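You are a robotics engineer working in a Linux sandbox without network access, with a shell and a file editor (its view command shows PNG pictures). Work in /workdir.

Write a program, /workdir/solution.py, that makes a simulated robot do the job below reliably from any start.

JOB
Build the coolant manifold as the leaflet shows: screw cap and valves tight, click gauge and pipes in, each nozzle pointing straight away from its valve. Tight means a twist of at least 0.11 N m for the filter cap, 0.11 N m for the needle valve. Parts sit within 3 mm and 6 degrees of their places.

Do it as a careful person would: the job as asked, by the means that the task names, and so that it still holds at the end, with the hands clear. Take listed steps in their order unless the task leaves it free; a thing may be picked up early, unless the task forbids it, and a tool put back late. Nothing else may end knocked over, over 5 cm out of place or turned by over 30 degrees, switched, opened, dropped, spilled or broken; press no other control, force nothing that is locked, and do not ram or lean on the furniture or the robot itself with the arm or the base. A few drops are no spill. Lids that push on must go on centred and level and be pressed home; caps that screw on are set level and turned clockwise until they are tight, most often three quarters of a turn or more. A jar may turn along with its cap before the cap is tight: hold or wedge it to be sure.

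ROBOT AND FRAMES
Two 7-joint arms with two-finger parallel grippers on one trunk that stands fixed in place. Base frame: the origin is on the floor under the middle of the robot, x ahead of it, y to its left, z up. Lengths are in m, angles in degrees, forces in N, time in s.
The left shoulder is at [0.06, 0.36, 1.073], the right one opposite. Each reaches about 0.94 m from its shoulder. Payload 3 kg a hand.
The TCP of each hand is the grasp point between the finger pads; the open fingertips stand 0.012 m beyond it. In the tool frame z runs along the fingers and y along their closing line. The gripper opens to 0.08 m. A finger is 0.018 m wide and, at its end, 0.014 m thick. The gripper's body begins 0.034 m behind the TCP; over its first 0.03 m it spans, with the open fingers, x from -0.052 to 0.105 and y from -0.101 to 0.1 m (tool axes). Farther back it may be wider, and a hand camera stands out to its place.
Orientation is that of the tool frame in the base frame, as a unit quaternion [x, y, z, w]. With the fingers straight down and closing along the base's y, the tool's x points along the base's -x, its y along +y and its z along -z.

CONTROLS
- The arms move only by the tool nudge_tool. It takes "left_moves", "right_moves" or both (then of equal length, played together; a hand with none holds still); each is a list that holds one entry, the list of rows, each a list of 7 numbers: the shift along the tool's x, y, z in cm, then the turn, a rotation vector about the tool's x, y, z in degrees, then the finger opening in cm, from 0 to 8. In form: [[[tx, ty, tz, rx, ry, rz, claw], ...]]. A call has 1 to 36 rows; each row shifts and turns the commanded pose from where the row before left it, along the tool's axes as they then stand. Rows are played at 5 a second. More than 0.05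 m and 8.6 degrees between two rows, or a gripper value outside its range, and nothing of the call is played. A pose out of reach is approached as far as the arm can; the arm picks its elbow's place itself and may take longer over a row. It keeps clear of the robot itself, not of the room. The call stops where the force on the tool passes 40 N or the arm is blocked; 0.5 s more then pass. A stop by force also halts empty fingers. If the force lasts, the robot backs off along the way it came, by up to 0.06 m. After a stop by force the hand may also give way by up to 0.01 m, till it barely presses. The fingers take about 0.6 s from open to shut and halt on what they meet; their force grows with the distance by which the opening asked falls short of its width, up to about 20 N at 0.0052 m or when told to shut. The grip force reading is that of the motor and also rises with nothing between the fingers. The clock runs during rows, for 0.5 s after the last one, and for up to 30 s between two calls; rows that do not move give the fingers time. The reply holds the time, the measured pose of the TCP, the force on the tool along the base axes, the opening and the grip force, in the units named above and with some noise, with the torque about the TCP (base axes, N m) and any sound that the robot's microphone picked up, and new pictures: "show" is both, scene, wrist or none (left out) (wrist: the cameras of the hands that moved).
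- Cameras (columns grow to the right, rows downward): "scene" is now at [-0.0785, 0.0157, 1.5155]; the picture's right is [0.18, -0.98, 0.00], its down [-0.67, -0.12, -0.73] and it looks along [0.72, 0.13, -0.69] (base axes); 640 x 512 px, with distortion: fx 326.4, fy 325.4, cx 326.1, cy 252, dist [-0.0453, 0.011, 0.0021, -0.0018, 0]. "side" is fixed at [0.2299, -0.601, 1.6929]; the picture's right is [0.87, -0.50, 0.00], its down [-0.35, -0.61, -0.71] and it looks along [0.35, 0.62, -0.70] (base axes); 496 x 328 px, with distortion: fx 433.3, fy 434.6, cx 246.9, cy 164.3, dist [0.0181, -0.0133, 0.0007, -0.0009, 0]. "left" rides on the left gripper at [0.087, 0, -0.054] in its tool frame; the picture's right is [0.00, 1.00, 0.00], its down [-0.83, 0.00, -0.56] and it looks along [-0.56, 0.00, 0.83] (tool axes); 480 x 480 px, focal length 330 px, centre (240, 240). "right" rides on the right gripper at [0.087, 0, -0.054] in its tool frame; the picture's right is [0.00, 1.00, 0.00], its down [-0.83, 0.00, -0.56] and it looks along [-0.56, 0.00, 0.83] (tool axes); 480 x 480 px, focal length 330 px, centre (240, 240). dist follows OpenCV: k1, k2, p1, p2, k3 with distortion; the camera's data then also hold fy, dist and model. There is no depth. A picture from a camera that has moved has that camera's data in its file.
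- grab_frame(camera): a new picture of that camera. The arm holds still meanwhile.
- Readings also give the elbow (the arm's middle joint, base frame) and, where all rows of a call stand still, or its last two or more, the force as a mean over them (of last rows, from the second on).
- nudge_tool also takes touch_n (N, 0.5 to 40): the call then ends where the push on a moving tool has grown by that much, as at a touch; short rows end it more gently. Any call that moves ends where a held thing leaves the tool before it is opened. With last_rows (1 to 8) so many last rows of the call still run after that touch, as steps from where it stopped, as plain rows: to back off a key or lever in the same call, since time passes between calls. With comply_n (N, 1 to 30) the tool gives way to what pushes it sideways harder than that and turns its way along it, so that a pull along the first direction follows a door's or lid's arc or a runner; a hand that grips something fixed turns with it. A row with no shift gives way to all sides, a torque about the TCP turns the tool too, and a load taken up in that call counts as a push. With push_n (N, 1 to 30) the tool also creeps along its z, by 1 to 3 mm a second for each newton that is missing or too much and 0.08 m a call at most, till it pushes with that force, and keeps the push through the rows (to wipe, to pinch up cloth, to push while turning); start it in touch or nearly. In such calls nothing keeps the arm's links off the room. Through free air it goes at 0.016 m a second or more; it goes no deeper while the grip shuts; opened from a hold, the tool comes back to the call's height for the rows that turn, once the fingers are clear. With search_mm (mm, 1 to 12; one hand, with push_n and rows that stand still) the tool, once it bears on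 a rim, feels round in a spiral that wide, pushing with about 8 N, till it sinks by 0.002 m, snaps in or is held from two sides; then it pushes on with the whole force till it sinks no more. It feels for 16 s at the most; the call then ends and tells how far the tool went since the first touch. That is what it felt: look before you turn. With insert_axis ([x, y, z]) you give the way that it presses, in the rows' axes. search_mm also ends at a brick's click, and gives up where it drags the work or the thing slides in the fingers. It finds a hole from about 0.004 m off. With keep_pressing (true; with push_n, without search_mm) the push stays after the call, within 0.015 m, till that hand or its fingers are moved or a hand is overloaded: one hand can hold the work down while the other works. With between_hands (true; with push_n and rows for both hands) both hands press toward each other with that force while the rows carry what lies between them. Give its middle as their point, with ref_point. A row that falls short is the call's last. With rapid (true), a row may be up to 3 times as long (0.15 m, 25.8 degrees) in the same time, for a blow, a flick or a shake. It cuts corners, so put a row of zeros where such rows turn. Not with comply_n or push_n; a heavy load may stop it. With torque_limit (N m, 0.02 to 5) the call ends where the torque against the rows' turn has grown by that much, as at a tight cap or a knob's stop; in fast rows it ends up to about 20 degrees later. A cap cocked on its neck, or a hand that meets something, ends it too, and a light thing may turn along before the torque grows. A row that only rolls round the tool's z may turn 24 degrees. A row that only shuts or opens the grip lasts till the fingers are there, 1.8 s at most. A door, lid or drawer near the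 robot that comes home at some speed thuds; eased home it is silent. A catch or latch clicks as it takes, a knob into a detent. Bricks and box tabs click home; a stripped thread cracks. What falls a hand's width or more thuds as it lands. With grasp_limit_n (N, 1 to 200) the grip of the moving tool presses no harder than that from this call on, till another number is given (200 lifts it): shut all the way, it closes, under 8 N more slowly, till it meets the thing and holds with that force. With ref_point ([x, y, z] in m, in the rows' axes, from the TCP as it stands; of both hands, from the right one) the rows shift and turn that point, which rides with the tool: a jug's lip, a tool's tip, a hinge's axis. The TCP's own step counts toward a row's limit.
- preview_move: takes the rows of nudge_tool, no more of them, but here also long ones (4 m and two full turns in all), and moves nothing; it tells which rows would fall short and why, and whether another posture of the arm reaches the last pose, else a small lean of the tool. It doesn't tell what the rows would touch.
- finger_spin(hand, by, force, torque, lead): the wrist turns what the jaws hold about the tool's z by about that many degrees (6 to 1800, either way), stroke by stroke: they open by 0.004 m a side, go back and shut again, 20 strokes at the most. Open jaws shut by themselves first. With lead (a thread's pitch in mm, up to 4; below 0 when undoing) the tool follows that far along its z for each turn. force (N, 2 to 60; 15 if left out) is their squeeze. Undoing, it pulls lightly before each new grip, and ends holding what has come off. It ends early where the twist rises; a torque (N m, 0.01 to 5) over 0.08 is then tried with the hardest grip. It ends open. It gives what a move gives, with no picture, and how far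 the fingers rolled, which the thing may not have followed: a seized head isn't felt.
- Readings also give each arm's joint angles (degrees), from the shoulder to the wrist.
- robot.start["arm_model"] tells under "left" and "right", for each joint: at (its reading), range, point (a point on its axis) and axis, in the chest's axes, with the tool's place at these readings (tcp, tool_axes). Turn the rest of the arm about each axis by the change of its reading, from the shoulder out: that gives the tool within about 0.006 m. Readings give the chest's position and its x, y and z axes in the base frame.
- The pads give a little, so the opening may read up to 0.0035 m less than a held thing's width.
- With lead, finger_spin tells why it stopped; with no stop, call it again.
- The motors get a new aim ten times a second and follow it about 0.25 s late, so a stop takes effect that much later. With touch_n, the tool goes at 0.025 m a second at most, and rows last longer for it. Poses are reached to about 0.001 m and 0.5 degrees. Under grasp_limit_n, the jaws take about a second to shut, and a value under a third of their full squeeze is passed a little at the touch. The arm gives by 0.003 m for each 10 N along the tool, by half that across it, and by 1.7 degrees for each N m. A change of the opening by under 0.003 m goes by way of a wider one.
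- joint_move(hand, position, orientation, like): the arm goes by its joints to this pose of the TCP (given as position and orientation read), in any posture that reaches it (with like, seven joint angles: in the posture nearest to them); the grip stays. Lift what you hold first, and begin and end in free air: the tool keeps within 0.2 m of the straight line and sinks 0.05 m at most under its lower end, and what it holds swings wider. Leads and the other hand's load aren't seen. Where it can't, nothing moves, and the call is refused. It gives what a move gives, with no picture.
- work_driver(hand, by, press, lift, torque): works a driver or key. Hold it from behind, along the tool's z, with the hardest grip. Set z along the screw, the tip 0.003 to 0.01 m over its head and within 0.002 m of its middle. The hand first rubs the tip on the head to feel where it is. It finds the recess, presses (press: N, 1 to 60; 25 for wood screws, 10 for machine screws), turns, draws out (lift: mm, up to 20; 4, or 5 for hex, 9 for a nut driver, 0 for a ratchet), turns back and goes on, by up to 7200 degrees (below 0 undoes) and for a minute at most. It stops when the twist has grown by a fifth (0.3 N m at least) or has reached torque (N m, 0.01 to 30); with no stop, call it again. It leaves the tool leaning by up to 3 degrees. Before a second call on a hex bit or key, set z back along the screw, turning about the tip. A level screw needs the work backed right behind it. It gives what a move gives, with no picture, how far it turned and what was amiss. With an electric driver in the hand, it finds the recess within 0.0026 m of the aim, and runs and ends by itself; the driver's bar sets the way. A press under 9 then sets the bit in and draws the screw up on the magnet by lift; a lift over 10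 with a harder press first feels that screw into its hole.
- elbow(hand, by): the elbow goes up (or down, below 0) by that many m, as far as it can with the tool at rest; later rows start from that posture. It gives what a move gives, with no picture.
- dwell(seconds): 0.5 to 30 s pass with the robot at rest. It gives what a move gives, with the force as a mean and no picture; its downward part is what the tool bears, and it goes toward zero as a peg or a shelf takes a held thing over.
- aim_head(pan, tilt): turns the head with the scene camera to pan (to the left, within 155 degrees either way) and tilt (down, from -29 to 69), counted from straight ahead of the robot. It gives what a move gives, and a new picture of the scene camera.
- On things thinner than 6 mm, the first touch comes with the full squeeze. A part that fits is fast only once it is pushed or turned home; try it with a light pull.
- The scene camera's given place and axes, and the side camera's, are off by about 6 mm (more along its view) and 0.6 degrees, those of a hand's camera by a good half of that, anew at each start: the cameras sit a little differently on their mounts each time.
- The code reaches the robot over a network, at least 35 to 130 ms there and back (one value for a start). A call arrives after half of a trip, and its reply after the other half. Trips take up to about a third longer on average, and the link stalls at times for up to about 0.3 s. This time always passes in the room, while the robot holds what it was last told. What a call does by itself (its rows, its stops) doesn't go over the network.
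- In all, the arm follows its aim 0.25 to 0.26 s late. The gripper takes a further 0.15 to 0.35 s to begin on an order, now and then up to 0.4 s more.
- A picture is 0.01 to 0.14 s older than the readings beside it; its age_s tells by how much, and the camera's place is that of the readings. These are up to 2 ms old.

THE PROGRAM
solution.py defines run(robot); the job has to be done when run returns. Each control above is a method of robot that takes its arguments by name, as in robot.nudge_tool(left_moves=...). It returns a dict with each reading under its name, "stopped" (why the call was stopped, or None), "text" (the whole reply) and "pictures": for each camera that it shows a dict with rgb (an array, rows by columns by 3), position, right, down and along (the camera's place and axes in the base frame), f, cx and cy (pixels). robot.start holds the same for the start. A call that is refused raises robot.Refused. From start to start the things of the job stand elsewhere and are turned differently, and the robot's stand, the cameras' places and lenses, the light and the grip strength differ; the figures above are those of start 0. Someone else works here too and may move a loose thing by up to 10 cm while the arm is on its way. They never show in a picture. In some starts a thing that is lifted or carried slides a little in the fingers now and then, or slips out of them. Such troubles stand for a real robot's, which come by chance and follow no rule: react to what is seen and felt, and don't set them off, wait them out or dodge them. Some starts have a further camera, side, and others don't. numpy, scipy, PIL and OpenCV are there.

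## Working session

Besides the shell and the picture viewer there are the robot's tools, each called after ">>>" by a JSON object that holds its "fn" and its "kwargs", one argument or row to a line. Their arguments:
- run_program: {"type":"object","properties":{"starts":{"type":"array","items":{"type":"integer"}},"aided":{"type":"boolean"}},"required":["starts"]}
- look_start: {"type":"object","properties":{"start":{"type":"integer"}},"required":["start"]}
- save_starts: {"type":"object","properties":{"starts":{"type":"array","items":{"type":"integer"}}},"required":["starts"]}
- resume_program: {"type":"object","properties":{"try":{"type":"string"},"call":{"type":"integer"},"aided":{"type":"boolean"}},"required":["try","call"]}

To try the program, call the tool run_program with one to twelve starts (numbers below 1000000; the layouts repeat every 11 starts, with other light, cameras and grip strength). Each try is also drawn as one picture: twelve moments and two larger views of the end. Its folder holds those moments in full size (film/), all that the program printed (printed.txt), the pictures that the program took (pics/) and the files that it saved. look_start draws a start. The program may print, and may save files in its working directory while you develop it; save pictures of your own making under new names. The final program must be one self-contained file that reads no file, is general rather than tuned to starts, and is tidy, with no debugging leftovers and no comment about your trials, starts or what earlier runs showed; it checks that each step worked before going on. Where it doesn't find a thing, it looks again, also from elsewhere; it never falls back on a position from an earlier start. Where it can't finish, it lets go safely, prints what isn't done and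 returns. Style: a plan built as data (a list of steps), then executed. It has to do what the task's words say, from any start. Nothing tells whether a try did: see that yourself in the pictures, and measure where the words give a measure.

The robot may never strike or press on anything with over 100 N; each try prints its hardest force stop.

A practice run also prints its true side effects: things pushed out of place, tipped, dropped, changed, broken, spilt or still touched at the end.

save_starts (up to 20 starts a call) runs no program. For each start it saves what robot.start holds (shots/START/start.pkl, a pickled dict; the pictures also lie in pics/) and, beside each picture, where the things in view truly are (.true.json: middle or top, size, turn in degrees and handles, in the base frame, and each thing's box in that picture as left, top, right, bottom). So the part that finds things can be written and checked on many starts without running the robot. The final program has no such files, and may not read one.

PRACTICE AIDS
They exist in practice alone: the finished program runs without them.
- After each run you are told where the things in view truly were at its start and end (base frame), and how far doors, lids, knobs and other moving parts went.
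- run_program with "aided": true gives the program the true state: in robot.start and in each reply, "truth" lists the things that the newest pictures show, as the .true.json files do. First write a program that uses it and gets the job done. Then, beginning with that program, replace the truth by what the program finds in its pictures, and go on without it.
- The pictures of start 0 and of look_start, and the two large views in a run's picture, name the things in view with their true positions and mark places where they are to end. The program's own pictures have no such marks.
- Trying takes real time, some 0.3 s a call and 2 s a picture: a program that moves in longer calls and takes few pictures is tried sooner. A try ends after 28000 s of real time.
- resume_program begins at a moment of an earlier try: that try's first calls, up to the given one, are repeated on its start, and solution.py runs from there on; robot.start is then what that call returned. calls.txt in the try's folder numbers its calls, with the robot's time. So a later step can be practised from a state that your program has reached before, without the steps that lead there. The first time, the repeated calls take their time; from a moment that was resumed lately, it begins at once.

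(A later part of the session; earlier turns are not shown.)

```bash
cd /workdir && cat src/00_head.py src/05_debug.py src/10_arm.py
```

```text
"""Builds the coolant manifold of the leaflet with two arms and their hand cameras.

Lengths are in metres and angles in degrees. A pose is a 4 x 4 matrix in the base frame.
"""
import contextlib
import itertools
import math
from collections import namedtuple

import cv2
import numpy as np
from scipy import ndimage
from scipy.optimize import least_squares
from scipy.spatial.transform import Rotation

MM = 0.001
AHEAD, LEFT, UP = np.eye(3)
TABLE_Z = 0.74
TABLE_SIZE = (0.70, 1.20)


class Setback(Exception):
    """A step did not work; the robot can look again and try once more."""


# ---------------------------------------------------------------- geometry

def unit(v):
    v = np.asarray(v, float)
    return v / np.maximum(np.linalg.norm(v, axis=-1, keepdims=True), 1e-12)


def wrap(angle):
    return (angle + 180.0) % 360.0 - 180.0


def ramp(value, low, high):
    return np.clip((value - low) / (high - low), 0.0, 1.0)


def heading(v):
    v = np.asarray(v)
    return np.degrees(np.arctan2(v[..., 1], v[..., 0]))


def toward(angle):
    a = np.radians(angle)
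    return np.stack([np.cos(a), np.sin(a), np.zeros_like(a)], -1)


def turn(axis, angle):
    """Rotation matrices about an axis, for one angle or many."""
    vector = np.radians(angle)[..., None] * np.asarray(axis, float)
    return Rotation.from_rotvec(vector.reshape(-1, 3)).as_matrix().reshape(vector.shape[:-1] + (3, 3))


def pose(place=(0, 0, 0), axes=np.eye(3)):
    place, axes = np.asarray(place, float), np.asarray(axes, float)
    out = np.zeros(np.broadcast_shapes(place.shape[:-1], axes.shape[:-2]) + (4, 4))
    out[..., :3, :3], out[..., :3, 3], out[..., 3, 3] = axes, place, 1
    return out


def inverse(frame):
    axes = np.swapaxes(frame[..., :3, :3], -1, -2)
    return pose(-(axes @ frame[..., :3, 3:])[..., 0], axes)


def carry(frame, points):
    """Points given in a frame (or in each of many), as seen from outside."""
    points = np.asarray(points, float)
    if points.ndim == 1:
        return frame[..., :3, :3] @ points + frame[..., :3, 3]
    return points @ np.swapaxes(frame[..., :3, :3], -1, -2) + frame[..., None, :3, 3]


def shifted(frame, shift):
    return pose(frame[..., :3, 3] + shift, frame[..., :3, :3])


def raised(frame, height):
    return shifted(frame, UP * max(0.0, height - frame[2, 3]))


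def combinations(*values):
    return [grid.ravel() for grid in np.meshgrid(*(np.asarray(v, float) for v in values), indexing="ij")]


def angle_between(a, b):
    return np.degrees(np.arccos(np.clip(np.sum(unit(a) * unit(b), -1), -1, 1)))


def swing(a, b):
    """The shortest rotation that takes direction a to direction b."""
    return turn(unit(np.cross(a, b)), angle_between(a, b))


def hand_axes(yaw, lean=0.0, lean_to=None):
    """Fingers down with the camera facing yaw, then leaning toward lean_to (or yaw)."""
    side = toward(np.asarray(yaw if lean_to is None else lean_to, float) - 90.0)
    return turn(side, np.asarray(lean, float)) @ turn(UP, np.asarray(yaw, float)) @ np.diag([-1.0, 1.0, -1.0])


def split_axes(axes):
    """The inverse of hand_axes: the lean as a rotation vector, and the yaw."""
    lean = swing(-UP, axes[:3, 2])
    return Rotation.from_matrix(lean).as_rotvec(), float(heading(-(lean.T @ axes[:3, 0])))


import pickle as _pickle, time as _time
_T0 = _time.time()
def log(*items):
    out = []
    for i in items:
        if isinstance(i, np.ndarray) and i.shape == (4, 4):
            out.append("[%.1f %.1f %.1f y%.1f t%.1f]" % (*(i[:3, 3] * 1000), heading(i[:3, 0]), angle_between(i[:3, 2], UP)))
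        elif isinstance(i, (float, np.floating)): out.append("%.3g" % i)
        elif isinstance(i, np.ndarray): out.append(str(i.round(4).tolist()))
        else: out.append(" ".join(str(i).split()))
    with open("log.txt", "a") as f: f.write("%4d %s\n" % (_time.time() - _T0, " ".join(out)))
def dump(tag, arm, part, frame, view):
    with open("dump.pkl", "ab") as f:
        _pickle.dump(dict(tag=tag, side=arm.side, kind=part.kind.name, frame=frame, tool=view.tool, given=view.given, mount=arm.mount, gap=view.gap, sunk=part.sunk), f)


# ---------------------------------------------------------------- the arms

CAMERA_MOUNT = pose([0.087, 0, -0.054], np.array([[0, -0.8264, -0.5631], [1, 0, 0], [0, -0.5631, 0.8264]]))
OPEN = 80 * MM


class Kinematics:
    """Tells which poses an arm reaches with its elbow up, and how easily."""

    def __init__(self, start, side):
        model = start["arm_model"][side]
        chest = pose(start["chest position"], np.array(start["chest axes"]).T)
        self.rest = np.array(model["at"], float)
        self.limits = np.array(model["range"], float)
        self.points = carry(chest, model["point"])
        self.axes = unit(model["axis"]) @ chest[:3, :3].T
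        u, _, v = np.linalg.svd(np.array(model["tool_axes"]).T)
        self.tool = chest @ pose(model["tcp"], u @ v)
        self.shoulder = self.points[0]
        self.roll_sign = np.sign(self.axes[6, 2])

    def bearing(self, place):
        return heading(place - self.shoulder)

    def forward(self, joints):
        frame = pose(np.zeros((len(joints), 3)))
        points, axes = [], []
        for point, axis, change in zip(self.points, self.axes, (joints - self.rest).T):
            points.append(carry(frame, point))
            axes.append(frame[:, :3, :3] @ axis)
            spin = turn(axis, change)
            frame = frame @ pose(point - spin @ point, spin)
        return frame @ self.tool, np.stack(points, 1), np.stack(axes, 1)

    def roll(self, yaw, place):
        """The yaw with the whole turns that the wrist's range asks for."""
        middle = self.bearing(place) + self.roll_sign * self.limits[6].mean()
        return middle + wrap(yaw - middle)

    def solve(self, goals):
        """Joint angles for each goal, and whether they reach it."""
        place = goals[:, :3, 3]
        bearing = self.bearing(place)
        level = swing(goals[:, :3, 2], -UP) @ goals[:, :3, :3]
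        joints = np.tile([0.0, 30.0, 0.0, 100.0, 0.0, 50.0, 0.0], (len(goals), 1))
        joints[:, 0] = bearing * np.sign(self.axes[0, 2])
        joints[:, 6] = self.roll_sign * (self.roll(heading(-level[:, :, 0]), place) - bearing)
        ease = np.array([1.0, 1.0, 0.3, 1.0, 1.0, 1.0, 1.0])
        for _ in range(25):
            joints = np.clip(joints, self.limits[:, 0] + 3, self.limits[:, 1] - 3)
            tool, points, axes = self.forward(joints)
            twist = Rotation.from_matrix(goals[:, :3, :3] @ np.swapaxes(tool[:, :3, :3], 1, 2)).as_rotvec()
            miss = np.concatenate([place - tool[:, :3, 3], 0.3 * twist], 1)
            jac = np.concatenate([np.cross(axes, tool[:, None, :3, 3] - points), 0.3 * axes], 2)
            weighted = jac * ease[:, None]
            step = weighted @ np.linalg.solve(np.swapaxes(jac, 1, 2) @ weighted + 2e-4 * np.eye(6), miss[..., None])
            step = np.degrees(step[..., 0])
            joints = joints + step / np.maximum(1, np.abs(step).max(1, keepdims=True) / 20)
        return joints, np.linalg.norm(miss, axis=1) < 1 * MM, points

    def strain(self, goals, room_needed=6.0):
        """0 for an easy pose, about 1 near a limit or with the elbow over the shoulder, infinite out of reach."""
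        goals = np.asarray(goals).reshape(-1, 4, 4)
        strain = np.full(len(goals), np.inf)
        off_wrist = goals[:, :3, 3] - 0.207 * goals[:, :3, 2] - self.shoulder
        near = np.flatnonzero(np.linalg.norm(off_wrist, axis=1) < 0.81)
        if len(near):
            joints, reached, points = self.solve(goals[near])
            room = np.minimum(joints - self.limits[:, 0], self.limits[:, 1] - joints)
            stretch = np.linalg.norm(points[:, 4] - self.shoulder, axis=1)
            cost = (np.clip(1 - room / 30, 0, 1) ** 2).sum(1) + np.clip((stretch - 0.66) / 0.05, 0, None) ** 2
            cost += (joints[:, 2] / 90) ** 2 + (joints[:, 4] / 90) ** 2 + 1.5 * ramp(joints[:, 1], 14, 2) ** 2
            strain[near] = np.where(reached & (stretch < 0.711) & (room.min(1) > room_needed), cost, np.inf)
        return strain


class Arm:
    """Moves one hand and keeps track of its readings."""

    def __init__(self, robot, side):
        self.robot, self.side = robot, side
        self.model = Kinematics(robot.start, side)
        self.mount = CAMERA_MOUNT.copy()
        self.opening = OPEN
        self.heard = ""
        self.missed = []
        self.note(robot.start)

    def note(self, reply):
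        side = self.side
        self.reply = reply
        self.tool = pose(reply[side + "_position"], Rotation.from_quat(reply[side + "_orientation"]).as_matrix())
        self.width, self.joints = reply[side + "_width"], np.array(reply[side + "_joint angles"])
        self.force = np.array(reply.get(side + "_mean force", reply[side + "_force"]))
        self.heard += " " + str(reply.get("heard", ""))
        return reply

    def shape(self):
        """The arm's links, thick enough to cover them in a picture."""
        joints = self.model.forward(self.joints[None])[1][0]
        points = np.array([joints[0] - 0.33 * UP, *joints[[0, 2, 3, 4, 6]], self.tool[:3, 3]]) / MM
        return Shape([rod(start, end, 190, "white") for start, end in zip(points, points[1:])])

    def play(self, rows, **options):
        """Plays rows; returns why they were stopped, or None."""
        for first in range(0, len(rows), 36):
            reply = self.note(self.robot.nudge_tool(**{self.side + "_moves": [rows[first:first + 36]]}, **options))
            if reply["stopped"]:
                return reply["stopped"]
            if self.side + " hand out of reach" in reply["text"]:
                log("REACH", self.joints.round(), self.model.solve(self.tool[None])[0][0].round(), reply["text"].split("out of reach")[1][:200])
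                self.missed.append(self.tool)
                return "out of reach"
        return None

    def still(self, count):
        return [[0.0] * 6 + [float(self.opening * 100)] for _ in range(count)]

    def between(self, start, goal, step, twist=8.0):
        """Poses on the straight way to the goal, rolling the way round that the wrist allows."""
        (lean0, yaw0), (lean1, yaw1) = split_axes(start), split_axes(goal)
        roll = self.model.roll(yaw1, goal[:3, 3]) - self.model.roll(yaw0, start[:3, 3])
        if abs(wrap(roll)) < 12:
            roll = wrap(roll)
        span = math.hypot(np.degrees(np.linalg.norm(lean1 - lean0)), roll)
        count = max(1, math.ceil(np.linalg.norm(goal[:3, 3] - start[:3, 3]) / step), math.ceil(span * 1.15 / twist))
        share = np.arange(1, count + 1)[:, None] / count
        axes = Rotation.from_rotvec(lean0 + share * (lean1 - lean0)).as_matrix() @ hand_axes(yaw0 + share[:, 0] * roll)
        return pose(start[:3, 3] + share * (goal[:3, 3] - start[:3, 3]), axes)

    def rows(self, way, step, twist=8.0):
        rows, last = [], self.tool
        for goal in way:
            for point in self.between(last, goal, step, twist):
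                change = inverse(last) @ point
                spin = np.degrees(Rotation.from_matrix(change[:3, :3]).as_rotvec())
                rows.append([float(v) for v in (*change[:3, 3] * 100, *spin, self.opening * 100)])
                last = point
        return rows

    def move(self, *way, step=0.035, twist=8.0, **options):
        """Goes through the poses in turn and comes to rest."""
        stopped = self.play(self.rows(way, step, twist) + self.still(2), **options)
        if stopped:
            raise Setback("the %s arm stopped: %s" % (self.side, stopped))

    def settle(self, goal, within=0.6 * MM, tries=6):
        """Corrects the pose until it reads right."""
        for _ in range(tries):
            miss = goal[:3, 3] - self.tool[:3, 3]
            twist = np.degrees(Rotation.from_matrix(goal[:3, :3].T @ self.tool[:3, :3]).magnitude())
            if np.linalg.norm(miss * [1, 1, 0.6]) < within and twist < 0.8:
                return
            self.move(goal, step=0.01)

    def aloft(self, goal, distance):
        """An upright pose high above the table, on the way out to a goal."""
        place = self.model.shoulder + distance * toward(self.model.bearing(goal[:3, 3]))
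        return pose(place * [1, 1, 0] + 1.03 * UP, hand_axes(split_axes(goal)[1]))

    def twist(self, goal):
        """How far the elbow has swung out of its usual place, where that takes reach from a goal."""
        return abs(self.joints[2]) if self.model.solve(goal[None])[0][0, 1] > 12 else 0.0

    def raise_elbow(self):
        self.note(self.robot.elbow(hand=self.side, by=0.15))
        log("ELBOW", self.joints.round(), self.reply["stopped"], self.reply["t"])

    def swing_to(self, goal):
        """Goes through free air by the joints, into the usual posture; where that is refused, in a straight line."""
        try:
            self.note(self.robot.joint_move(hand=self.side, position=goal[:3, 3].tolist(),
                                            orientation=Rotation.from_matrix(goal[:3, :3]).as_quat().tolist(),
                                            like=self.model.solve(goal[None])[0][0].tolist()))
        except self.robot.Refused as why:
            log("REFUSED", why)
            self.move(goal)
        log("   go swing", self.joints.round(), self.reply["stopped"], self.reply["t"])

    def doubt(self, tools):
        """A cost for poses like those at which the arm has fallen short."""
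        return sum(5.0 * ((np.linalg.norm((tools - miss)[:, :3, 3] * [1, 1, 0.4], axis=1) < 0.025)
                          & (np.abs(tools - miss)[:, :3, :3].max((1, 2)) < 0.3)) for miss in self.missed)

    def grip(self, opening):
        self.opening = min(opening, OPEN)
        self.play(self.still(2))
        return self.width

    def look(self):
        return View(self.robot.grab_frame(camera=self.side)["pictures"][self.side], self)
```

```bash
cd /workdir && cat src/15_shapes.py src/25_plan.py
```

```text
# ---------------------------------------------------------------- what the things look like

HUES = {"red": (-3, 16), "copper": (-37, 16), "brass": (-74, 18), "blue": (122, 30)}
COLOURS = list(HUES) + ["white", "steel"]
WHITE = COLOURS.index("white")


class Shape:
    """Round rods of one colour each, and the outline of a flat top with its holes.

    A rod is a row of its two ends, its radius and its colour. A mark is a row of a point on an
    outline and the direction to its brighter side.
    """

    def __init__(self, rods=(), marks=()):
        self.rods = np.array(rods, float).reshape(-1, 8)
        self.marks = np.array(marks, float).reshape(-1, 6)
        self.ends = self.rods[:, :6].reshape(-1, 2, 3)
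        self.radius, self.colour = self.rods[:, 6], self.rods[:, 7].astype(int)
        self.length = np.linalg.norm(self.ends[:, 1] - self.ends[:, 0], axis=1)
        self.axis = unit(self.ends[:, 1] - self.ends[:, 0])

    def __add__(self, other):
        return Shape(np.vstack([self.rods, other.rods]), np.vstack([self.marks, other.marks]))

    def placed(self, frame):
        return Shape(np.hstack([carry(frame, self.ends).reshape(-1, 6), self.rods[:, 6:]]),
                     np.hstack([carry(frame, self.marks[:, :3]), self.marks[:, 3:] @ frame[:3, :3].T]))

    def above(self, height):
        """What shows of an upright shape that is sunk to this height."""
        rods = self.rods[self.ends[:, :, 2].max(1) > height + 0.1 * MM].copy()
        rods[:, 2] = np.maximum(rods[:, 2], height)
        return Shape(rods)

    def rims(self, spacing):
        """Points round the ends of the rods, each with its tangent and its rod."""
        rows = [np.zeros((0, 7))]
        for index, (ends, axis, radius) in enumerate(zip(self.ends, self.axis, self.radius)):
            count = int(np.clip(2 * np.pi * radius / spacing, 8, 90))
            spokes = toward(np.arange(count) * 360.0 / count) @ swing(UP + 1e-6 * AHEAD, axis).T
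            rows += [np.c_[end + radius * spokes, np.cross(axis, spokes), [index] * count] for end in ends]
        return np.vstack(rows)

    def flanks(self, eye, spacing):
        """Likewise the lines along which an eye's rays graze the rods."""
        rows = [np.zeros((0, 7))]
        for index, (ends, axis, radius) in enumerate(zip(self.ends, self.axis, self.radius)):
            off = eye - ends[0] - axis * (axis @ (eye - ends[0]))
            near = min(1.0, radius / np.linalg.norm(off))
            count = max(1, round(self.length[index] / spacing * np.linalg.norm(off) / np.linalg.norm(eye - ends[0])))
            line = ends[0] + (np.arange(count)[:, None] + 0.5) / count * (ends[1] - ends[0])
            for side in (-1, 1):
                spoke = near * unit(off) + side * math.sqrt(1 - near * near) * np.cross(axis, unit(off))
                rows.append(np.c_[line + radius * spoke, [axis] * count, [index] * count])
        return np.vstack(rows)

    def cast(self, eye, rays):
        """The first rod that each ray meets, or -1."""
        if not len(self.rods):
            return np.full(len(rays), -1)
        start = eye - self.ends[:, 0]
        height, climb = np.sum(start * self.axis, 1), rays @ self.axis.T + 1e-9
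        a = np.maximum(1 - climb ** 2, 1e-9)
        b = rays @ start.T - height * climb
        square = b * b - a * (np.sum(start * start, 1) - height ** 2 - self.radius ** 2)
        root = np.sqrt(np.maximum(square, 0))
        caps = np.stack([-height / climb, (self.length - height) / climb])
        enter, leave = np.maximum((-b - root) / a, caps.min(0)), np.minimum((-b + root) / a, caps.max(0))
        hit = (square > 0) & (enter < leave) & (enter > 0)
        return np.where(hit.any(1), np.where(hit, enter, np.inf).argmin(1), -1)

    def skin(self, spacing=5 * MM):
        """Points all over the rods, for keeping clear of them."""
        rims = self.rims(spacing)
        points = [self.ends.reshape(-1, 3)]
        for index, length in enumerate(self.length):
            low, high = np.split(rims[rims[:, 6] == index, :3], 2)
            points += [low + share * (high - low) for share in np.linspace(0, 1, 2 + int(length / (2 * spacing)))]
        return np.vstack(points)


def rod(start, end, diameter, colour):
    return [*np.multiply(start, MM), *np.multiply(end, MM), diameter / 2 * MM, COLOURS.index(colour)]


def stack(*layers):
    """Rods on one upright axis, each given as bottom, top, diameter (in mm) and colour."""
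    return Shape([rod((0, 0, low), (0, 0, high), diameter, colour) for low, high, diameter, colour in layers])


PIPE_FOOT = stack((0, 20.5, 7.5, "copper"), (20.5, 30.5, 13.6, "brass"))


def pipe_shape(height):
    """A stem with a collar, a bend toward x, and the nozzle."""
    arm, bend = height - 5.6, 18.0
    arc = [(bend * (1 - math.cos(a)), 0, arm - bend * (1 - math.sin(a))) for a in np.linspace(0, math.pi / 2, 6)]
    way = [(0, 0, 30.5)] + arc + [(38, 0, arm)]
    nozzle = ((38, 43.5, 11.2), (43.5, 50, 7), (50, 53.5, 5.4))
    return (PIPE_FOOT + Shape([rod(a, b, 7.5, "copper") for a, b in zip(way, way[1:])])
            + Shape([rod((a, 0, arm), (b, 0, arm), diameter, "brass") for a, b, diameter in nozzle]))


def hole_marks(place, diameter):
    spokes = toward(np.arange(0, 360, 15.0))
    return Shape(marks=np.hstack([place + spokes * diameter / 2, spokes]))


def plate_marks(size):
    rows = []
    for across, along in ((0, 1), (1, 0)):
        for spot in np.arange(-size[along] / 2 + 8 * MM, size[along] / 2 - 6 * MM, 6 * MM):
            for side in (-1, 1):
                normal = np.eye(3)[across] * side
                rows.append([*(normal * size[across] / 2 + np.eye(3)[along] * spot + UP * size[2]), *-normal])
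    return Shape(marks=rows)


class Part:
    """A kind of part. Its frame lies at the middle of its foot, z up its axis.

    rests tells for each tilt at which it can rest on the table which of its rods catches the eye.
    grip is the point where the pads take it, and width is the opening that then reads (in mm).
    spare lists other holds for when it lies: a point, the axis of the closing line, and the width.
    """

    def __init__(self, name, shape, rests, grip, width, spare):
        self.name, self.shape, self.grip, self.width = name, shape, np.multiply(grip, MM), width * MM
        self.spare = [(np.multiply(point, MM), axis, across * MM) for point, axis, across in spare]
        self.points = shape.skin()
        self.box = np.array([self.points.min(0), self.points.max(0)])
        self.bent = "pipe" in name
        self.side_grip = UP * (self.grip[2] - 16 * MM) if self.bent else self.grip
        self.rests = [(self.tilted(tilt), key) for tilt, key in rests.items()]

    def tilted(self, tilt):
        """Its frame when it touches the table at a tilt."""
        return pose([0, 0, TABLE_Z - (self.points @ turn(AHEAD, tilt)[2]).min()], turn(AHEAD, tilt))


class Plate:
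    """A kind of flat, bright thing. Its frame lies on the table under its middle."""

    def __init__(self, name, size, on_top=Shape(), beside=Shape()):
        self.name, self.size = name, np.array(size) * MM
        self.shape = plate_marks(self.size) + on_top
        xs, ys = (np.linspace(-half, half, int(half / (4 * MM))) for half in self.size[:2] / 2)
        top = np.stack(np.meshgrid(xs, ys, self.size[2:]), -1).reshape(-1, 3)
        self.fittings = (on_top + beside).skin()
        self.points = np.vstack([top, plate_marks(self.size * [1, 1, 0.5]).marks[:, :3], self.fittings])
        self.box = np.array([self.points.min(0) * [1, 1, 0], self.points.max(0)])


VALVE = Part("needle valve", stack((0, 11, 9.6, "brass"), (11, 19.2, 16.8, "brass"), (19.2, 23.8, 7, "steel"),
                                   (23.8, 35.9, 21.4, "red"), (35.9, 36.8, 18.8, "red")),
             {0: 3, 82: 3, 180: 3}, (0, 0, 27.5), 20.1, [((0, 0, 11), 0, 15.6), ((0, 0, 18.4), 2, 36.3)])
GAUGE = Part("pressure gauge", stack((0, 1.7, 5, "brass"), (1.7, 13.5, 6.6, "brass"), (13.5, 35, 15.4, "brass"),
                                     (35, 50.6, 39.8, "steel"), (50.6, 51.9, 38.4, "white")),
             {0: 4, 64: 2, 90: 2, 180: 2}, (0, 0, 42.5), 39.2, [((0, 0, 20), 0, 14.4), ((0, 0, 26), 2, 51.5)])
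STRAINER = Part("gauze strainer", stack((0, 4.6, 21.2, "white"), (4.6, 42.2, 22.3, "steel"),
                                        (42.2, 46.5, 22.4, "white"), (46.5, 47.8, 19.6, "white")),
                {0: 2, 90: 1}, (0, 0, 42), 21.6, [((0, 0, 24), 0, 21.6), ((0, 0, 6), 0, 21.6), ((0, 0, 24), 2, 47.4)])
CAP = Part("filter cap", stack((0, 7, 38.6, "blue"), (7, 29.6, 39.6, "blue"), (29.6, 31.6, 35, "blue")),
           {0: 1, 90: 1}, (0, 0, 16), 37.6, [((0, 0, 5), 0, 37.6), ((0, 0, 16), 2, 31.2)])
SHORT, MIDDLE, TALL = (Part(name + " nozzle pipe", pipe_shape(height), {93: 1, -93: 1}, (4, 0, height - 13), 7.2,
                            [((0, 0, 42), 0, 7.2), ((0, 0, 8), 0, 7.2), ((27, 0, height - 5.6), 2, 7.2)])
                       for name, height in (("short", 76), ("middle", 100), ("tall", 126)))

BLOCK_BALANCE = -2.0
BLOCK = Plate("manifold block", (230, 64, 30), Shape([rod((-90, 0, 30), (-90, 0, 37.5), 29, "brass")]),
              Shape([rod((-115, 0, 15), (-146, 0, 15), 15, "brass")]))
PIPE_HOLDER = Plate("pipe holder", (170, 70, 27))
VALVE_HOLDER = Plate("valve holder", (200, 60, 20))
HOLES = {(x, y): hole_marks(np.array([x, y, 29.3]) * MM, 10.5 * MM if y > 0 else 8.6 * MM)
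         for x, y in [(-40, 0)] + [(x, y) for x in (3, 50, 97) for y in (18, -18)]}


DIAL_GREEN, DIAL_RED = 64.0, -25.0


# ---------------------------------------------------------------- the leaflet's steps

# hole: its place on the block. rim: the height above the table at which a part that is off centre catches.
# rest, home: the height of the part's foot when it is let down and when it is fast (all in mm).
# facing: where the part's x has to point on the block. lead: the thread's pitch in mm.
Step = namedtuple("Step", "title part hole rim rest home fastening facing lead")

PLAN = [
    Step("put the strainer into the neck", STRAINER, (-90, 0), 38, 6, 6, "drop", None, None),
    Step("screw the filter cap on", CAP, (-90, 0), 38, 35, 30.2, "screw", None, 1.5),
    Step("screw the first valve in", VALVE, (3, 18), 30, 24, 20, "screw", None, 1.0),
    Step("screw the second valve in", VALVE, (50, 18), 30, 24, 20, "screw", None, 1.0),
    Step("screw the third valve in", VALVE, (97, 18), 30, 24, 20, "screw", None, 1.0),
    Step("click the gauge in", GAUGE, (-40, 0), 30, 19, 18, "click", 0, None),
    Step("click the short pipe in", SHORT, (3, -18), 30, 11, 10, "click", -90, None),
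    Step("click the middle pipe in", MIDDLE, (50, -18), 30, 11, 10, "click", -90, None),
    Step("click the tall pipe in", TALL, (97, -18), 30, 11, 10, "click", -90, None),
]
TWIST = 0.14


def stopover(step):
    """Where a part that is not held right is stood to be taken anew: a pipe in the last hole, which has most room."""
    return step._replace(hole=PLAN[-1].hole, home=step.rest + 6) if step.part.bent else step


def seat(step, height, facing=None):
    """The part's frame on the block."""
    return pose(np.array([*step.hole, height]) * MM, turn(UP, (step.facing or 0.0) if facing is None else facing))
```

```bash
cd /workdir && cat src/20_view.py
```

```text
# ---------------------------------------------------------------- pictures

class View:
    """One picture with its camera. A hand camera's place follows the arm's calibration."""

    def __init__(self, picture, arm=None):
        u, _, v = np.linalg.svd(np.array([picture["right"], picture["down"], picture["along"]], float).T)
        self.given = pose(picture["position"], u @ v)
        self.focal = np.array([picture["f"], picture.get("fy", picture["f"])], float)
        self.middle = np.array([picture["cx"], picture["cy"]], float)
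        self.distortion = picture.get("dist")
        self.arm = arm
        self.load = Shape()
        if arm:
            self.tool, self.gap = pose(arm.tool[:3, 3], (self.given @ inverse(CAMERA_MOUNT))[:3, :3]), arm.width
        logs = np.log(cv2.GaussianBlur(np.asarray(picture["rgb"]).astype(np.float32), (0, 0), 0.6) + 12)
        red, blue = (tint - np.median(tint) for tint in (logs[..., 0] - logs[..., 1], logs[..., 2] - logs[..., 1]))
        hue, chroma = np.degrees(np.arctan2(blue, red)), np.hypot(red, blue)
        self.grey = logs.mean(2)
        self.tone = np.dstack([self.grey, red, blue])
        self.maps = [ramp(chroma, 0.1, 0.55) * ramp(half - abs(wrap(hue - mid)), -4, 4) for mid, half in HUES.values()]
        self.maps.append(ramp(self.grey - np.percentile(self.grey, 35), 0.1, 0.9) * ramp(chroma, 0.3, 0.15))
        self.tints = np.dstack(self.maps[:WHITE])

    @property
    def camera(self):
        return self.tool @ self.arm.mount if self.arm else self.given

    def project(self, points, camera=None):
        camera = self.camera if camera is None else camera
        seen = (np.asarray(points) - camera[:3, 3]) @ camera[:3, :3]
        flat = seen[..., :2] / np.maximum(seen[..., 2:], 1e-3)
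        if self.distortion is not None:
            k1, k2, p1, p2, _ = self.distortion
            x, y = np.clip(flat[..., 0], -2, 2), np.clip(flat[..., 1], -2, 2)
            r2 = x * x + y * y
            gain = 1 + k1 * r2 + k2 * r2 * r2
            flat = np.stack([x * gain + 2 * p1 * x * y + p2 * (r2 + 2 * x * x),
                             y * gain + p1 * (r2 + 2 * y * y) + 2 * p2 * x * y], -1)
        return flat * self.focal + self.middle

    def rays(self, pixels):
        flat = (pixels - self.middle) / self.focal
        return unit(np.concatenate([flat, np.ones_like(flat[..., :1])], -1)) @ self.camera[:3, :3].T

    def sees(self, points):
        """Whether points lie in the picture, and not behind a finger or what the fingers hold."""
        pixels = self.project(points)
        seen = np.all((pixels > 3) & (pixels < np.array(self.grey.shape[::-1]) - 4), -1)
        if self.arm:
            eye = self.arm.mount[:3, 3]
            way = (points - self.tool[:3, 3]) @ self.tool[:3, :3] - eye
            for face in (10 * MM, -10 * MM):
                share = (face - eye[0]) / np.minimum(way[..., 0], -1e-6)
                aside, deep = abs(eye[1] + share * way[..., 1]) - self.gap / 2, eye[2] + share * way[..., 2]
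                finger = (aside > (1.5 if self.gap < 0.06 else -3) * MM) & (aside < np.maximum(17 * MM, 6 * MM - deep))
                seen &= ~((share < 1) & finger & (deep < 15 * MM))
        if len(self.load.rods):
            seen &= self.load.cast(self.camera[:3, 3], self.rays(pixels.reshape(-1, 2))).reshape(seen.shape) < 0
        return seen


def sample(image, pixels):
    """The image's values at any array of pixel positions, interpolated."""
    flat = np.clip(pixels.reshape(-1, 2), -9, 9999)
    grid = np.zeros((len(flat) // 512 + 1, 512, 2), np.float32)
    grid.reshape(-1, 2)[:len(flat)] = flat
    values = cv2.remap(image, grid, None, cv2.INTER_LINEAR, borderMode=cv2.BORDER_REPLICATE)
    return values.reshape((-1,) + image.shape[2:])[:len(flat)].reshape(pixels.shape[:-1] + image.shape[2:])


def blend(views, colour, points):
    """How well points show a colour, as a mean over the views that see them, the nearer ones first."""
    total, weight = 0.0, 1e-9
    for view in views:
        share = view.sees(points) / np.sum((points - view.camera[:3, 3]) ** 2, -1)
        total, weight = total + share * sample(view.maps[colour], view.project(points)), weight + share
    return total / weight


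# ---------------------------------------------------------------- fitting a shape to the edges in pictures

def match_edges(shape, frame, view, reach, flat=False):
    """The shape's edges in view, and where within reach the picture shows each of them and how clearly."""
    shape, eye = shape.placed(frame), view.camera[:3, 3]
    pixel = np.linalg.norm(frame[:3, 3] - eye) / view.focal[0]
    marks = np.c_[shape.marks[:, :3], np.cross(UP, shape.marks[:, 3:]), np.full(len(shape.marks), -1)]
    edges = marks if flat else np.vstack([shape.rims(3 * pixel), shape.flanks(eye, 3 * pixel), marks])
    edges = edges[view.sees(edges[:, :3])]
    points, owner = edges[:, :3], edges[:, 6].astype(int)
    pixels = view.project(points)
    normal = unit(view.project(points + 0.1 * MM * edges[:, 3:6]) - pixels)[:, ::-1] * [-1, 1]
    front, back = (shape.cast(eye, view.rays(pixels + side * normal)) for side in (1.2, -1.2))
    colours = np.append(shape.colour, -1)
    keep = np.where(owner < 0, (front < 0) & (back < 0),
                    ((front == owner) | (back == owner)) & (colours[front] != colours[back]))
    points, owner, pixels, normal = points[keep], owner[keep], pixels[keep], normal[keep]
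    tint = (colours[front[keep], None] == np.arange(WHITE)) * 1.0 - (colours[back[keep], None] == np.arange(WHITE))
    span = max(2.5, reach / pixel)
    offsets = np.arange(-math.ceil(span) - 1, math.ceil(span) + 1.1, 0.5)
    line = pixels[:, None] + offsets[:, None] * normal[:, None]
    light = np.exp(sample(view.grey, line))
    shade = 3 * ndimage.gaussian_filter1d(light / light.mean(1, keepdims=True), 1.0, order=1, mode="nearest")
    hue = 2 * ndimage.gaussian_filter1d(np.sum(sample(view.tints, line) * tint[:, None], 2), 1.0, order=1, mode="nearest")
    rise = np.where(tint.any(1)[:, None], hue, np.where(owner[:, None] < 0, shade, abs(shade)))
    crest = (rise[:, 1:-1] >= rise[:, :-2]) & (rise[:, 1:-1] > rise[:, 2:])
    merit = np.sqrt(np.maximum(rise[:, 1:-1], 0)) * crest * np.exp(-(offsets[1:-1] / span) ** 2)
    rows, best = np.arange(len(rise)), merit.argmax(1) + 1
    before, top, after = (rise[rows, best + step] for step in (-1, 0, 1))
    offset = offsets[best] + 0.25 * np.clip((after - before) / np.maximum(2 * top - before - after, 1e-6), -1, 1)
    clear = ramp(top, 0.03, 0.13) * (merit.max(1) > 0)
    return carry(inverse(frame), points), pixels + offset[:, None] * normal, normal, clear


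def fit_shape(shape, frame, views, freedom, reaches=(4, 2, 1), axes=np.eye(3), pivot=(0, 0, 0), flat=False):
    """Moves a shape onto its edges. Returns its frame and the share of its edges that are there.

    freedom says how far it is likely to be off, in mm along the axes and in degrees about them.
    With flat, only the marks count, and the rods merely hide them.
    """
    free = np.flatnonzero(freedom)
    scale = np.multiply(freedom, [MM] * 3 + [math.pi / 180] * 3)[free]
    start, centre = frame, carry(frame, pivot)

    def moved(guess):
        change = np.zeros(6)
        change[free] = guess * scale
        spin = Rotation.from_rotvec(axes @ change[3:]).as_matrix()
        return pose(centre + axes @ change[:3] - spin @ centre, spin) @ start

    def misses(guess):
        frame = moved(guess)
        return np.concatenate([np.sum((view.project(carry(frame, points)) - pixels) * normal, 1)
                               for view, (points, pixels, normal, _) in zip(views, matches)])

    guess = np.zeros(len(free))
    for reach in reaches:
        matches = [match_edges(shape, moved(guess), view, reach * MM, flat) for view in views]
        clear = np.concatenate([match[3] for match in matches])
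        if clear.sum() < 8:
            return start, 0.0
        miss = misses(guess)
        jacobian = np.stack([misses(guess + 1e-3 * step) - miss for step in np.eye(len(free))], 1) / 1e-3
        step = np.zeros(len(free))
        for slack in np.array([2.0, 1.2, 0.7, 0.5, 0.4, 0.4]) * max(1.5, reach):
            weight = clear / (1 + ((miss + jacobian @ step) / slack) ** 2) ** 2 * min(4.0, 200 / clear.sum())
            step = -np.linalg.solve(jacobian.T * weight @ jacobian + np.eye(len(free)), jacobian.T * weight @ miss + guess)
        guess = guess + step
    slack = np.concatenate([np.full(len(match[3]), max(1.2, 0.7 * MM * view.focal[0] / np.linalg.norm(view.camera[:3, 3] - centre)))
                            for view, match in zip(views, matches)])
    return moved(guess), float(np.sum(clear * np.exp(-(misses(guess) / slack) ** 2)) / (len(clear) + 4))


# ---------------------------------------------------------------- finding things

class Patch:
    """A level grid of places to search, given by its middle frame and its half sizes."""

    def __init__(self, frame, halves, cell=2.5 * MM):
        self.frame, self.cell = frame, cell
        xs, ys = (np.arange(-half, half, cell) for half in halves)
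        self.places = carry(frame, np.stack(np.meshgrid(xs, ys, [0.0], indexing="ij"), -1)[:, :, 0])

    def at(self, height):
        return self.places * [1, 1, 0] + height * UP

    def contrast(self, image, halves, band, yaw=None):
        """The image just inside an outline, less the image just outside; the outline is round without a yaw."""
        count = int((np.hypot(*halves) + band) / self.cell) + 1
        spots = np.stack(np.mgrid[-count:count + 1, -count:count + 1], -1) * self.cell
        if yaw is None:
            out = np.linalg.norm(spots, axis=-1) - halves[0]
        else:
            out = np.max(abs(spots @ (self.frame[:3, :3].T @ turn(UP, yaw))[:2, :2]) - halves, -1)
        inside, outside = (ramp(band / 2 - abs(out + side * band / 2), -self.cell / 2, self.cell / 2) for side in (1, -1))
        return cv2.filter2D(np.float32(image), -1, inside / inside.sum() - outside / outside.sum(),
                            borderType=cv2.BORDER_CONSTANT)

    def peaks(self, score, apart, count, least):
        top = (score == ndimage.maximum_filter(score, int(apart / self.cell) * 2 + 1)) & (score > least)
        return [tuple(spot) for spot in np.argwhere(top)[np.argsort(-score[top])[:count]]]

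    def rectangles(self, image, size, band, yaws, count):
        """The frames of the brightest rectangles of a size."""
        best, best_yaw = np.full(image.shape, -np.inf), np.zeros(image.shape)
        for yaw in yaws:
            score = self.contrast(image, np.array(size[:2]) / 2, band, yaw)
            best_yaw[score > best] = yaw
            best = np.maximum(best, score)
        return [pose(self.at(TABLE_Z)[spot], turn(UP, best_yaw[spot])) for spot in self.peaks(best, 0.03, count, 0.12)]


def find_table(view):
    """The frame of the table top's middle, x pointing away, and points on the leaflet that stands on it."""
    patch = Patch(pose([0.6, 0, TABLE_Z]), (1.1, 1.4), 8 * MM)
    pixels, seen = view.project(patch.places), view.sees(patch.places)
    tone = sample(cv2.blur(view.tone, (3, 3)), pixels)
    ahead = seen & np.all(abs(pixels - view.middle) < (130, 35), -1)
    if not ahead.any():
        raise Setback("the table is hidden")
    tone -= np.median(tone[ahead], 0)
    alike = np.exp(-np.sum((tone / [0.25, 0.05, 0.05]) ** 2, -1)) * seen
    found = patch.rectangles(alike, TABLE_SIZE, 0.05, np.arange(-80, 80.1, 1.0), 1)
    if not found:
        raise Setback("the table is not in sight")
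    local = carry(inverse(found[0]), patch.places)[..., :2]
    bright = np.all(abs(local) < np.array(TABLE_SIZE) / 2 - 0.02, -1) & (tone[..., 0] > 0.35) & seen
    sheets, count = ndimage.label(ndimage.binary_opening(ndimage.binary_fill_holes(bright),
                                                         np.hypot(*np.mgrid[-7:8, -7:8]) < 7.3))
    at_back = np.bincount(sheets[(local[..., 0] > 0.1) & (abs(local[..., 1]) < 0.4)], minlength=count + 2)[1:]
    if not at_back.any():
        return found[0], np.zeros((0, 3))
    hull = cv2.convexHull(np.float32(patch.places[sheets == at_back.argmax() + 1][:, :2]))[:, 0]
    outline = np.vstack([np.linspace(a, b, 2 + int(np.linalg.norm(b - a) / 0.01)) for a, b in zip(hull, np.roll(hull, 1, 0))])
    return found[0], np.c_[outline, np.full(len(outline), TABLE_Z)]


def near_views(views, place, count=3):
    views = [view for view in views if view.sees(place)]
    return sorted(views, key=lambda view: np.linalg.norm(view.camera[:3, 3] - place))[:count]


def find_plates(plate, shape, views, patch):
    """Places where a plate may lie, each with the share of its edges that are there, the best first."""
    image = blend(views, WHITE, patch.at(TABLE_Z + plate.size[2]))
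    found = []
    for frame in patch.rectangles(image, plate.size, 8 * MM, np.arange(0, 180, 3.0), 4):
        for flip in (0, 180) if plate is BLOCK else (0,):
            for view in near_views(views, carry(frame, UP * plate.size[2]), 2):
                found.append(fit_shape(shape, frame @ pose(axes=turn(UP, flip)), [view], [20, 20, 0, 0, 0, 8], (8, 5, 3, 2, 1)))
    return sorted(found, key=lambda hit: -hit[1])


def best_turned(shape, frames, views):
    """Of many frames, the one in which the rods lie best on their colours."""
    along = sum(blend(views, min(colour, WHITE), carry(frames, np.linspace(*ends, 7)[1:-1])).mean(1) * length
                for ends, colour, length in zip(shape.ends, shape.colour, shape.length))
    return frames[np.argmax(along)]


def find_parts(part, views, patch, count=6):
    """Likewise for a part that rests on the table."""
    found = []
    for rest, key in part.rests:
        middle, radius = part.shape.ends[key].mean(0), part.shape.radius[key]
        places = patch.at(carry(rest, middle)[2])
        score = patch.contrast(blend(views, min(part.shape.colour[key], WHITE), places), [radius * 1.1, 0], radius)
        lying = abs(rest[2, 2]) < 0.99
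        for spot in patch.peaks(score, radius, count, 0.1):
            near = near_views(views, places[spot])
            if near:
                turns = pose(places[spot], turn(UP, np.arange(0, 360 if lying else 1, 5.0)))
                frame = best_turned(part.shape, turns @ shifted(rest, -carry(rest, middle)), near)
                found.append(fit_shape(part.shape, frame, near, [8, 8, 0, 0, 0, 15 * lying], (5, 3, 2, 1), pivot=middle))
    return sorted(found, key=lambda hit: -hit[1])


def find_propped(part, views, patch, count=6):
    """Likewise for a part that lies any way round, as when it leans on something."""
    shape, key = part.shape, part.rests[0][1]
    middle, radius = shape.ends[key].mean(0), shape.radius[key]
    levels = TABLE_Z + np.arange(8, 70, 5) * MM
    scores = np.array([patch.contrast(blend(views, min(shape.colour[key], WHITE), patch.at(level)), [radius * 1.1, 0], radius)
                       for level in levels])
    chance, found = np.random.default_rng(0), []
    for spot in patch.peaks(scores.max(0), radius, count, 0.1):
        place = patch.at(levels[scores[:, spot[0], spot[1]].argmax()])[spot]
        near = near_views(views, place)
        if near:
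            frame = pose(place)
            for shift, spin, tries in ((0, 9.0, 4000), (2 * MM, 0.15, 600), (1 * MM, 0.06, 600)):
                spins = Rotation.from_rotvec(chance.normal(0, spin, (tries, 3))).as_matrix()
                frames = frame @ pose(chance.normal(0, shift, (tries, 3)), spins) @ pose(-middle)
                frame = best_turned(shape, frames[lowest(frames, shape.ends[..., None, :].repeat(2, -2)) > 0], near) @ pose(middle)
            found.append(fit_shape(shape, frame @ pose(-middle), near, [5, 5, 5, 10, 10, 10], (6, 4, 3, 2, 1, 1), pivot=middle))
    return found


def find_pipes(kinds, holder, views):
    """The frame and quality of each kind of pipe, in whichever of the holder's holes it stands."""
    fits = {}
    for kind, x in itertools.product(kinds, (-55, 0, 55)):
        shape = kind.shape.above(20 * MM)
        frames = holder @ pose(np.array([x, 0, 6]) * MM, turn(UP, np.arange(0, 360, 4.0)))
        fits[kind, x] = fit_shape(shape, best_turned(shape, frames, views), views, [4, 4, 0.5, 0.5, 0.5, 8], (5, 3, 2, 1, 1))
    holes = max(itertools.permutations((-55, 0, 55), len(kinds)), key=lambda xs: sum(fits[pair][1] for pair in zip(kinds, xs)))
    return [fits[pair] for pair in zip(kinds, holes)]


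def sight_block(shape, frame, view):
    """Points of the block and their pixels, free of the camera's calibration; None if it isn't clear."""
    frame, _ = fit_shape(shape, frame, [view], [20, 20, 0, 0, 0, 8], (8, 5, 3, 2))
    frame, quality = fit_shape(shape, frame, [view], [8, 8, 8, 2, 2, 2], (2, 1, 1))
    points = np.array([(x, y, 30) for x, y in [*HOLES, (-90, 0)]]) * MM
    points = points[view.sees(carry(frame, points))]
    return (view, points, view.project(carry(frame, points))) if quality > 0.5 and len(points) > 4 else None


def fit_mount(groups):
    """The hand camera's true mount, from groups of sightings with the block at rest in each group."""
    def mount(guess):
        return CAMERA_MOUNT @ pose(guess[:3] * 3 * MM, Rotation.from_rotvec(np.radians(guess[3:6] * 0.4)).as_matrix())

    def misses(guess):
        out = [guess[:6]]
        for (frame, sightings), (x, y, yaw) in zip(groups, guess[6:].reshape(-1, 3)):
            frame = frame @ pose([x * MM, y * MM, 0], turn(UP, yaw))
            out += [(view.project(carry(frame, points), view.tool @ mount(guess)) - pixels).ravel() / 0.3
                    for view, points, pixels in sightings]
        return np.concatenate(out)

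    result = least_squares(misses, np.zeros(6 + 3 * len(groups)), loss="soft_l1", f_scale=2)
    return mount(result.x), 0.3 * np.sqrt(np.mean(result.fun[6:] ** 2))


def read_dial(frame, views):
    """The gauge's frame turned to its dial, which the green and the red arc of the scale give away."""
    angles = np.arange(0, 360, 1.0)
    ring = toward(angles)[:, None] * np.linspace(10, 15, 6)[:, None] * MM + GAUGE.box[1, 2] * UP
    dials = [fit_shape(GAUGE.shape.above(34 * MM), frame, [view], [1, 1, 0, 0, 0, 0], (2, 1, 0.7))[0] for view in views]
    tint = sum(sample(view.tone, view.project(carry(dial, ring)))[..., 1].mean(1) for view, dial in zip(views, dials))
    arcs = [ramp(20 - abs(wrap(angles - yaw - DIAL_RED)), -3, 3) - ramp(45 - abs(wrap(angles - yaw - DIAL_GREEN)), -3, 3)
            for yaw in angles]
    return frame @ pose(axes=turn(UP, angles[np.argmax(np.array(arcs) @ (tint - tint.mean()))]))
```

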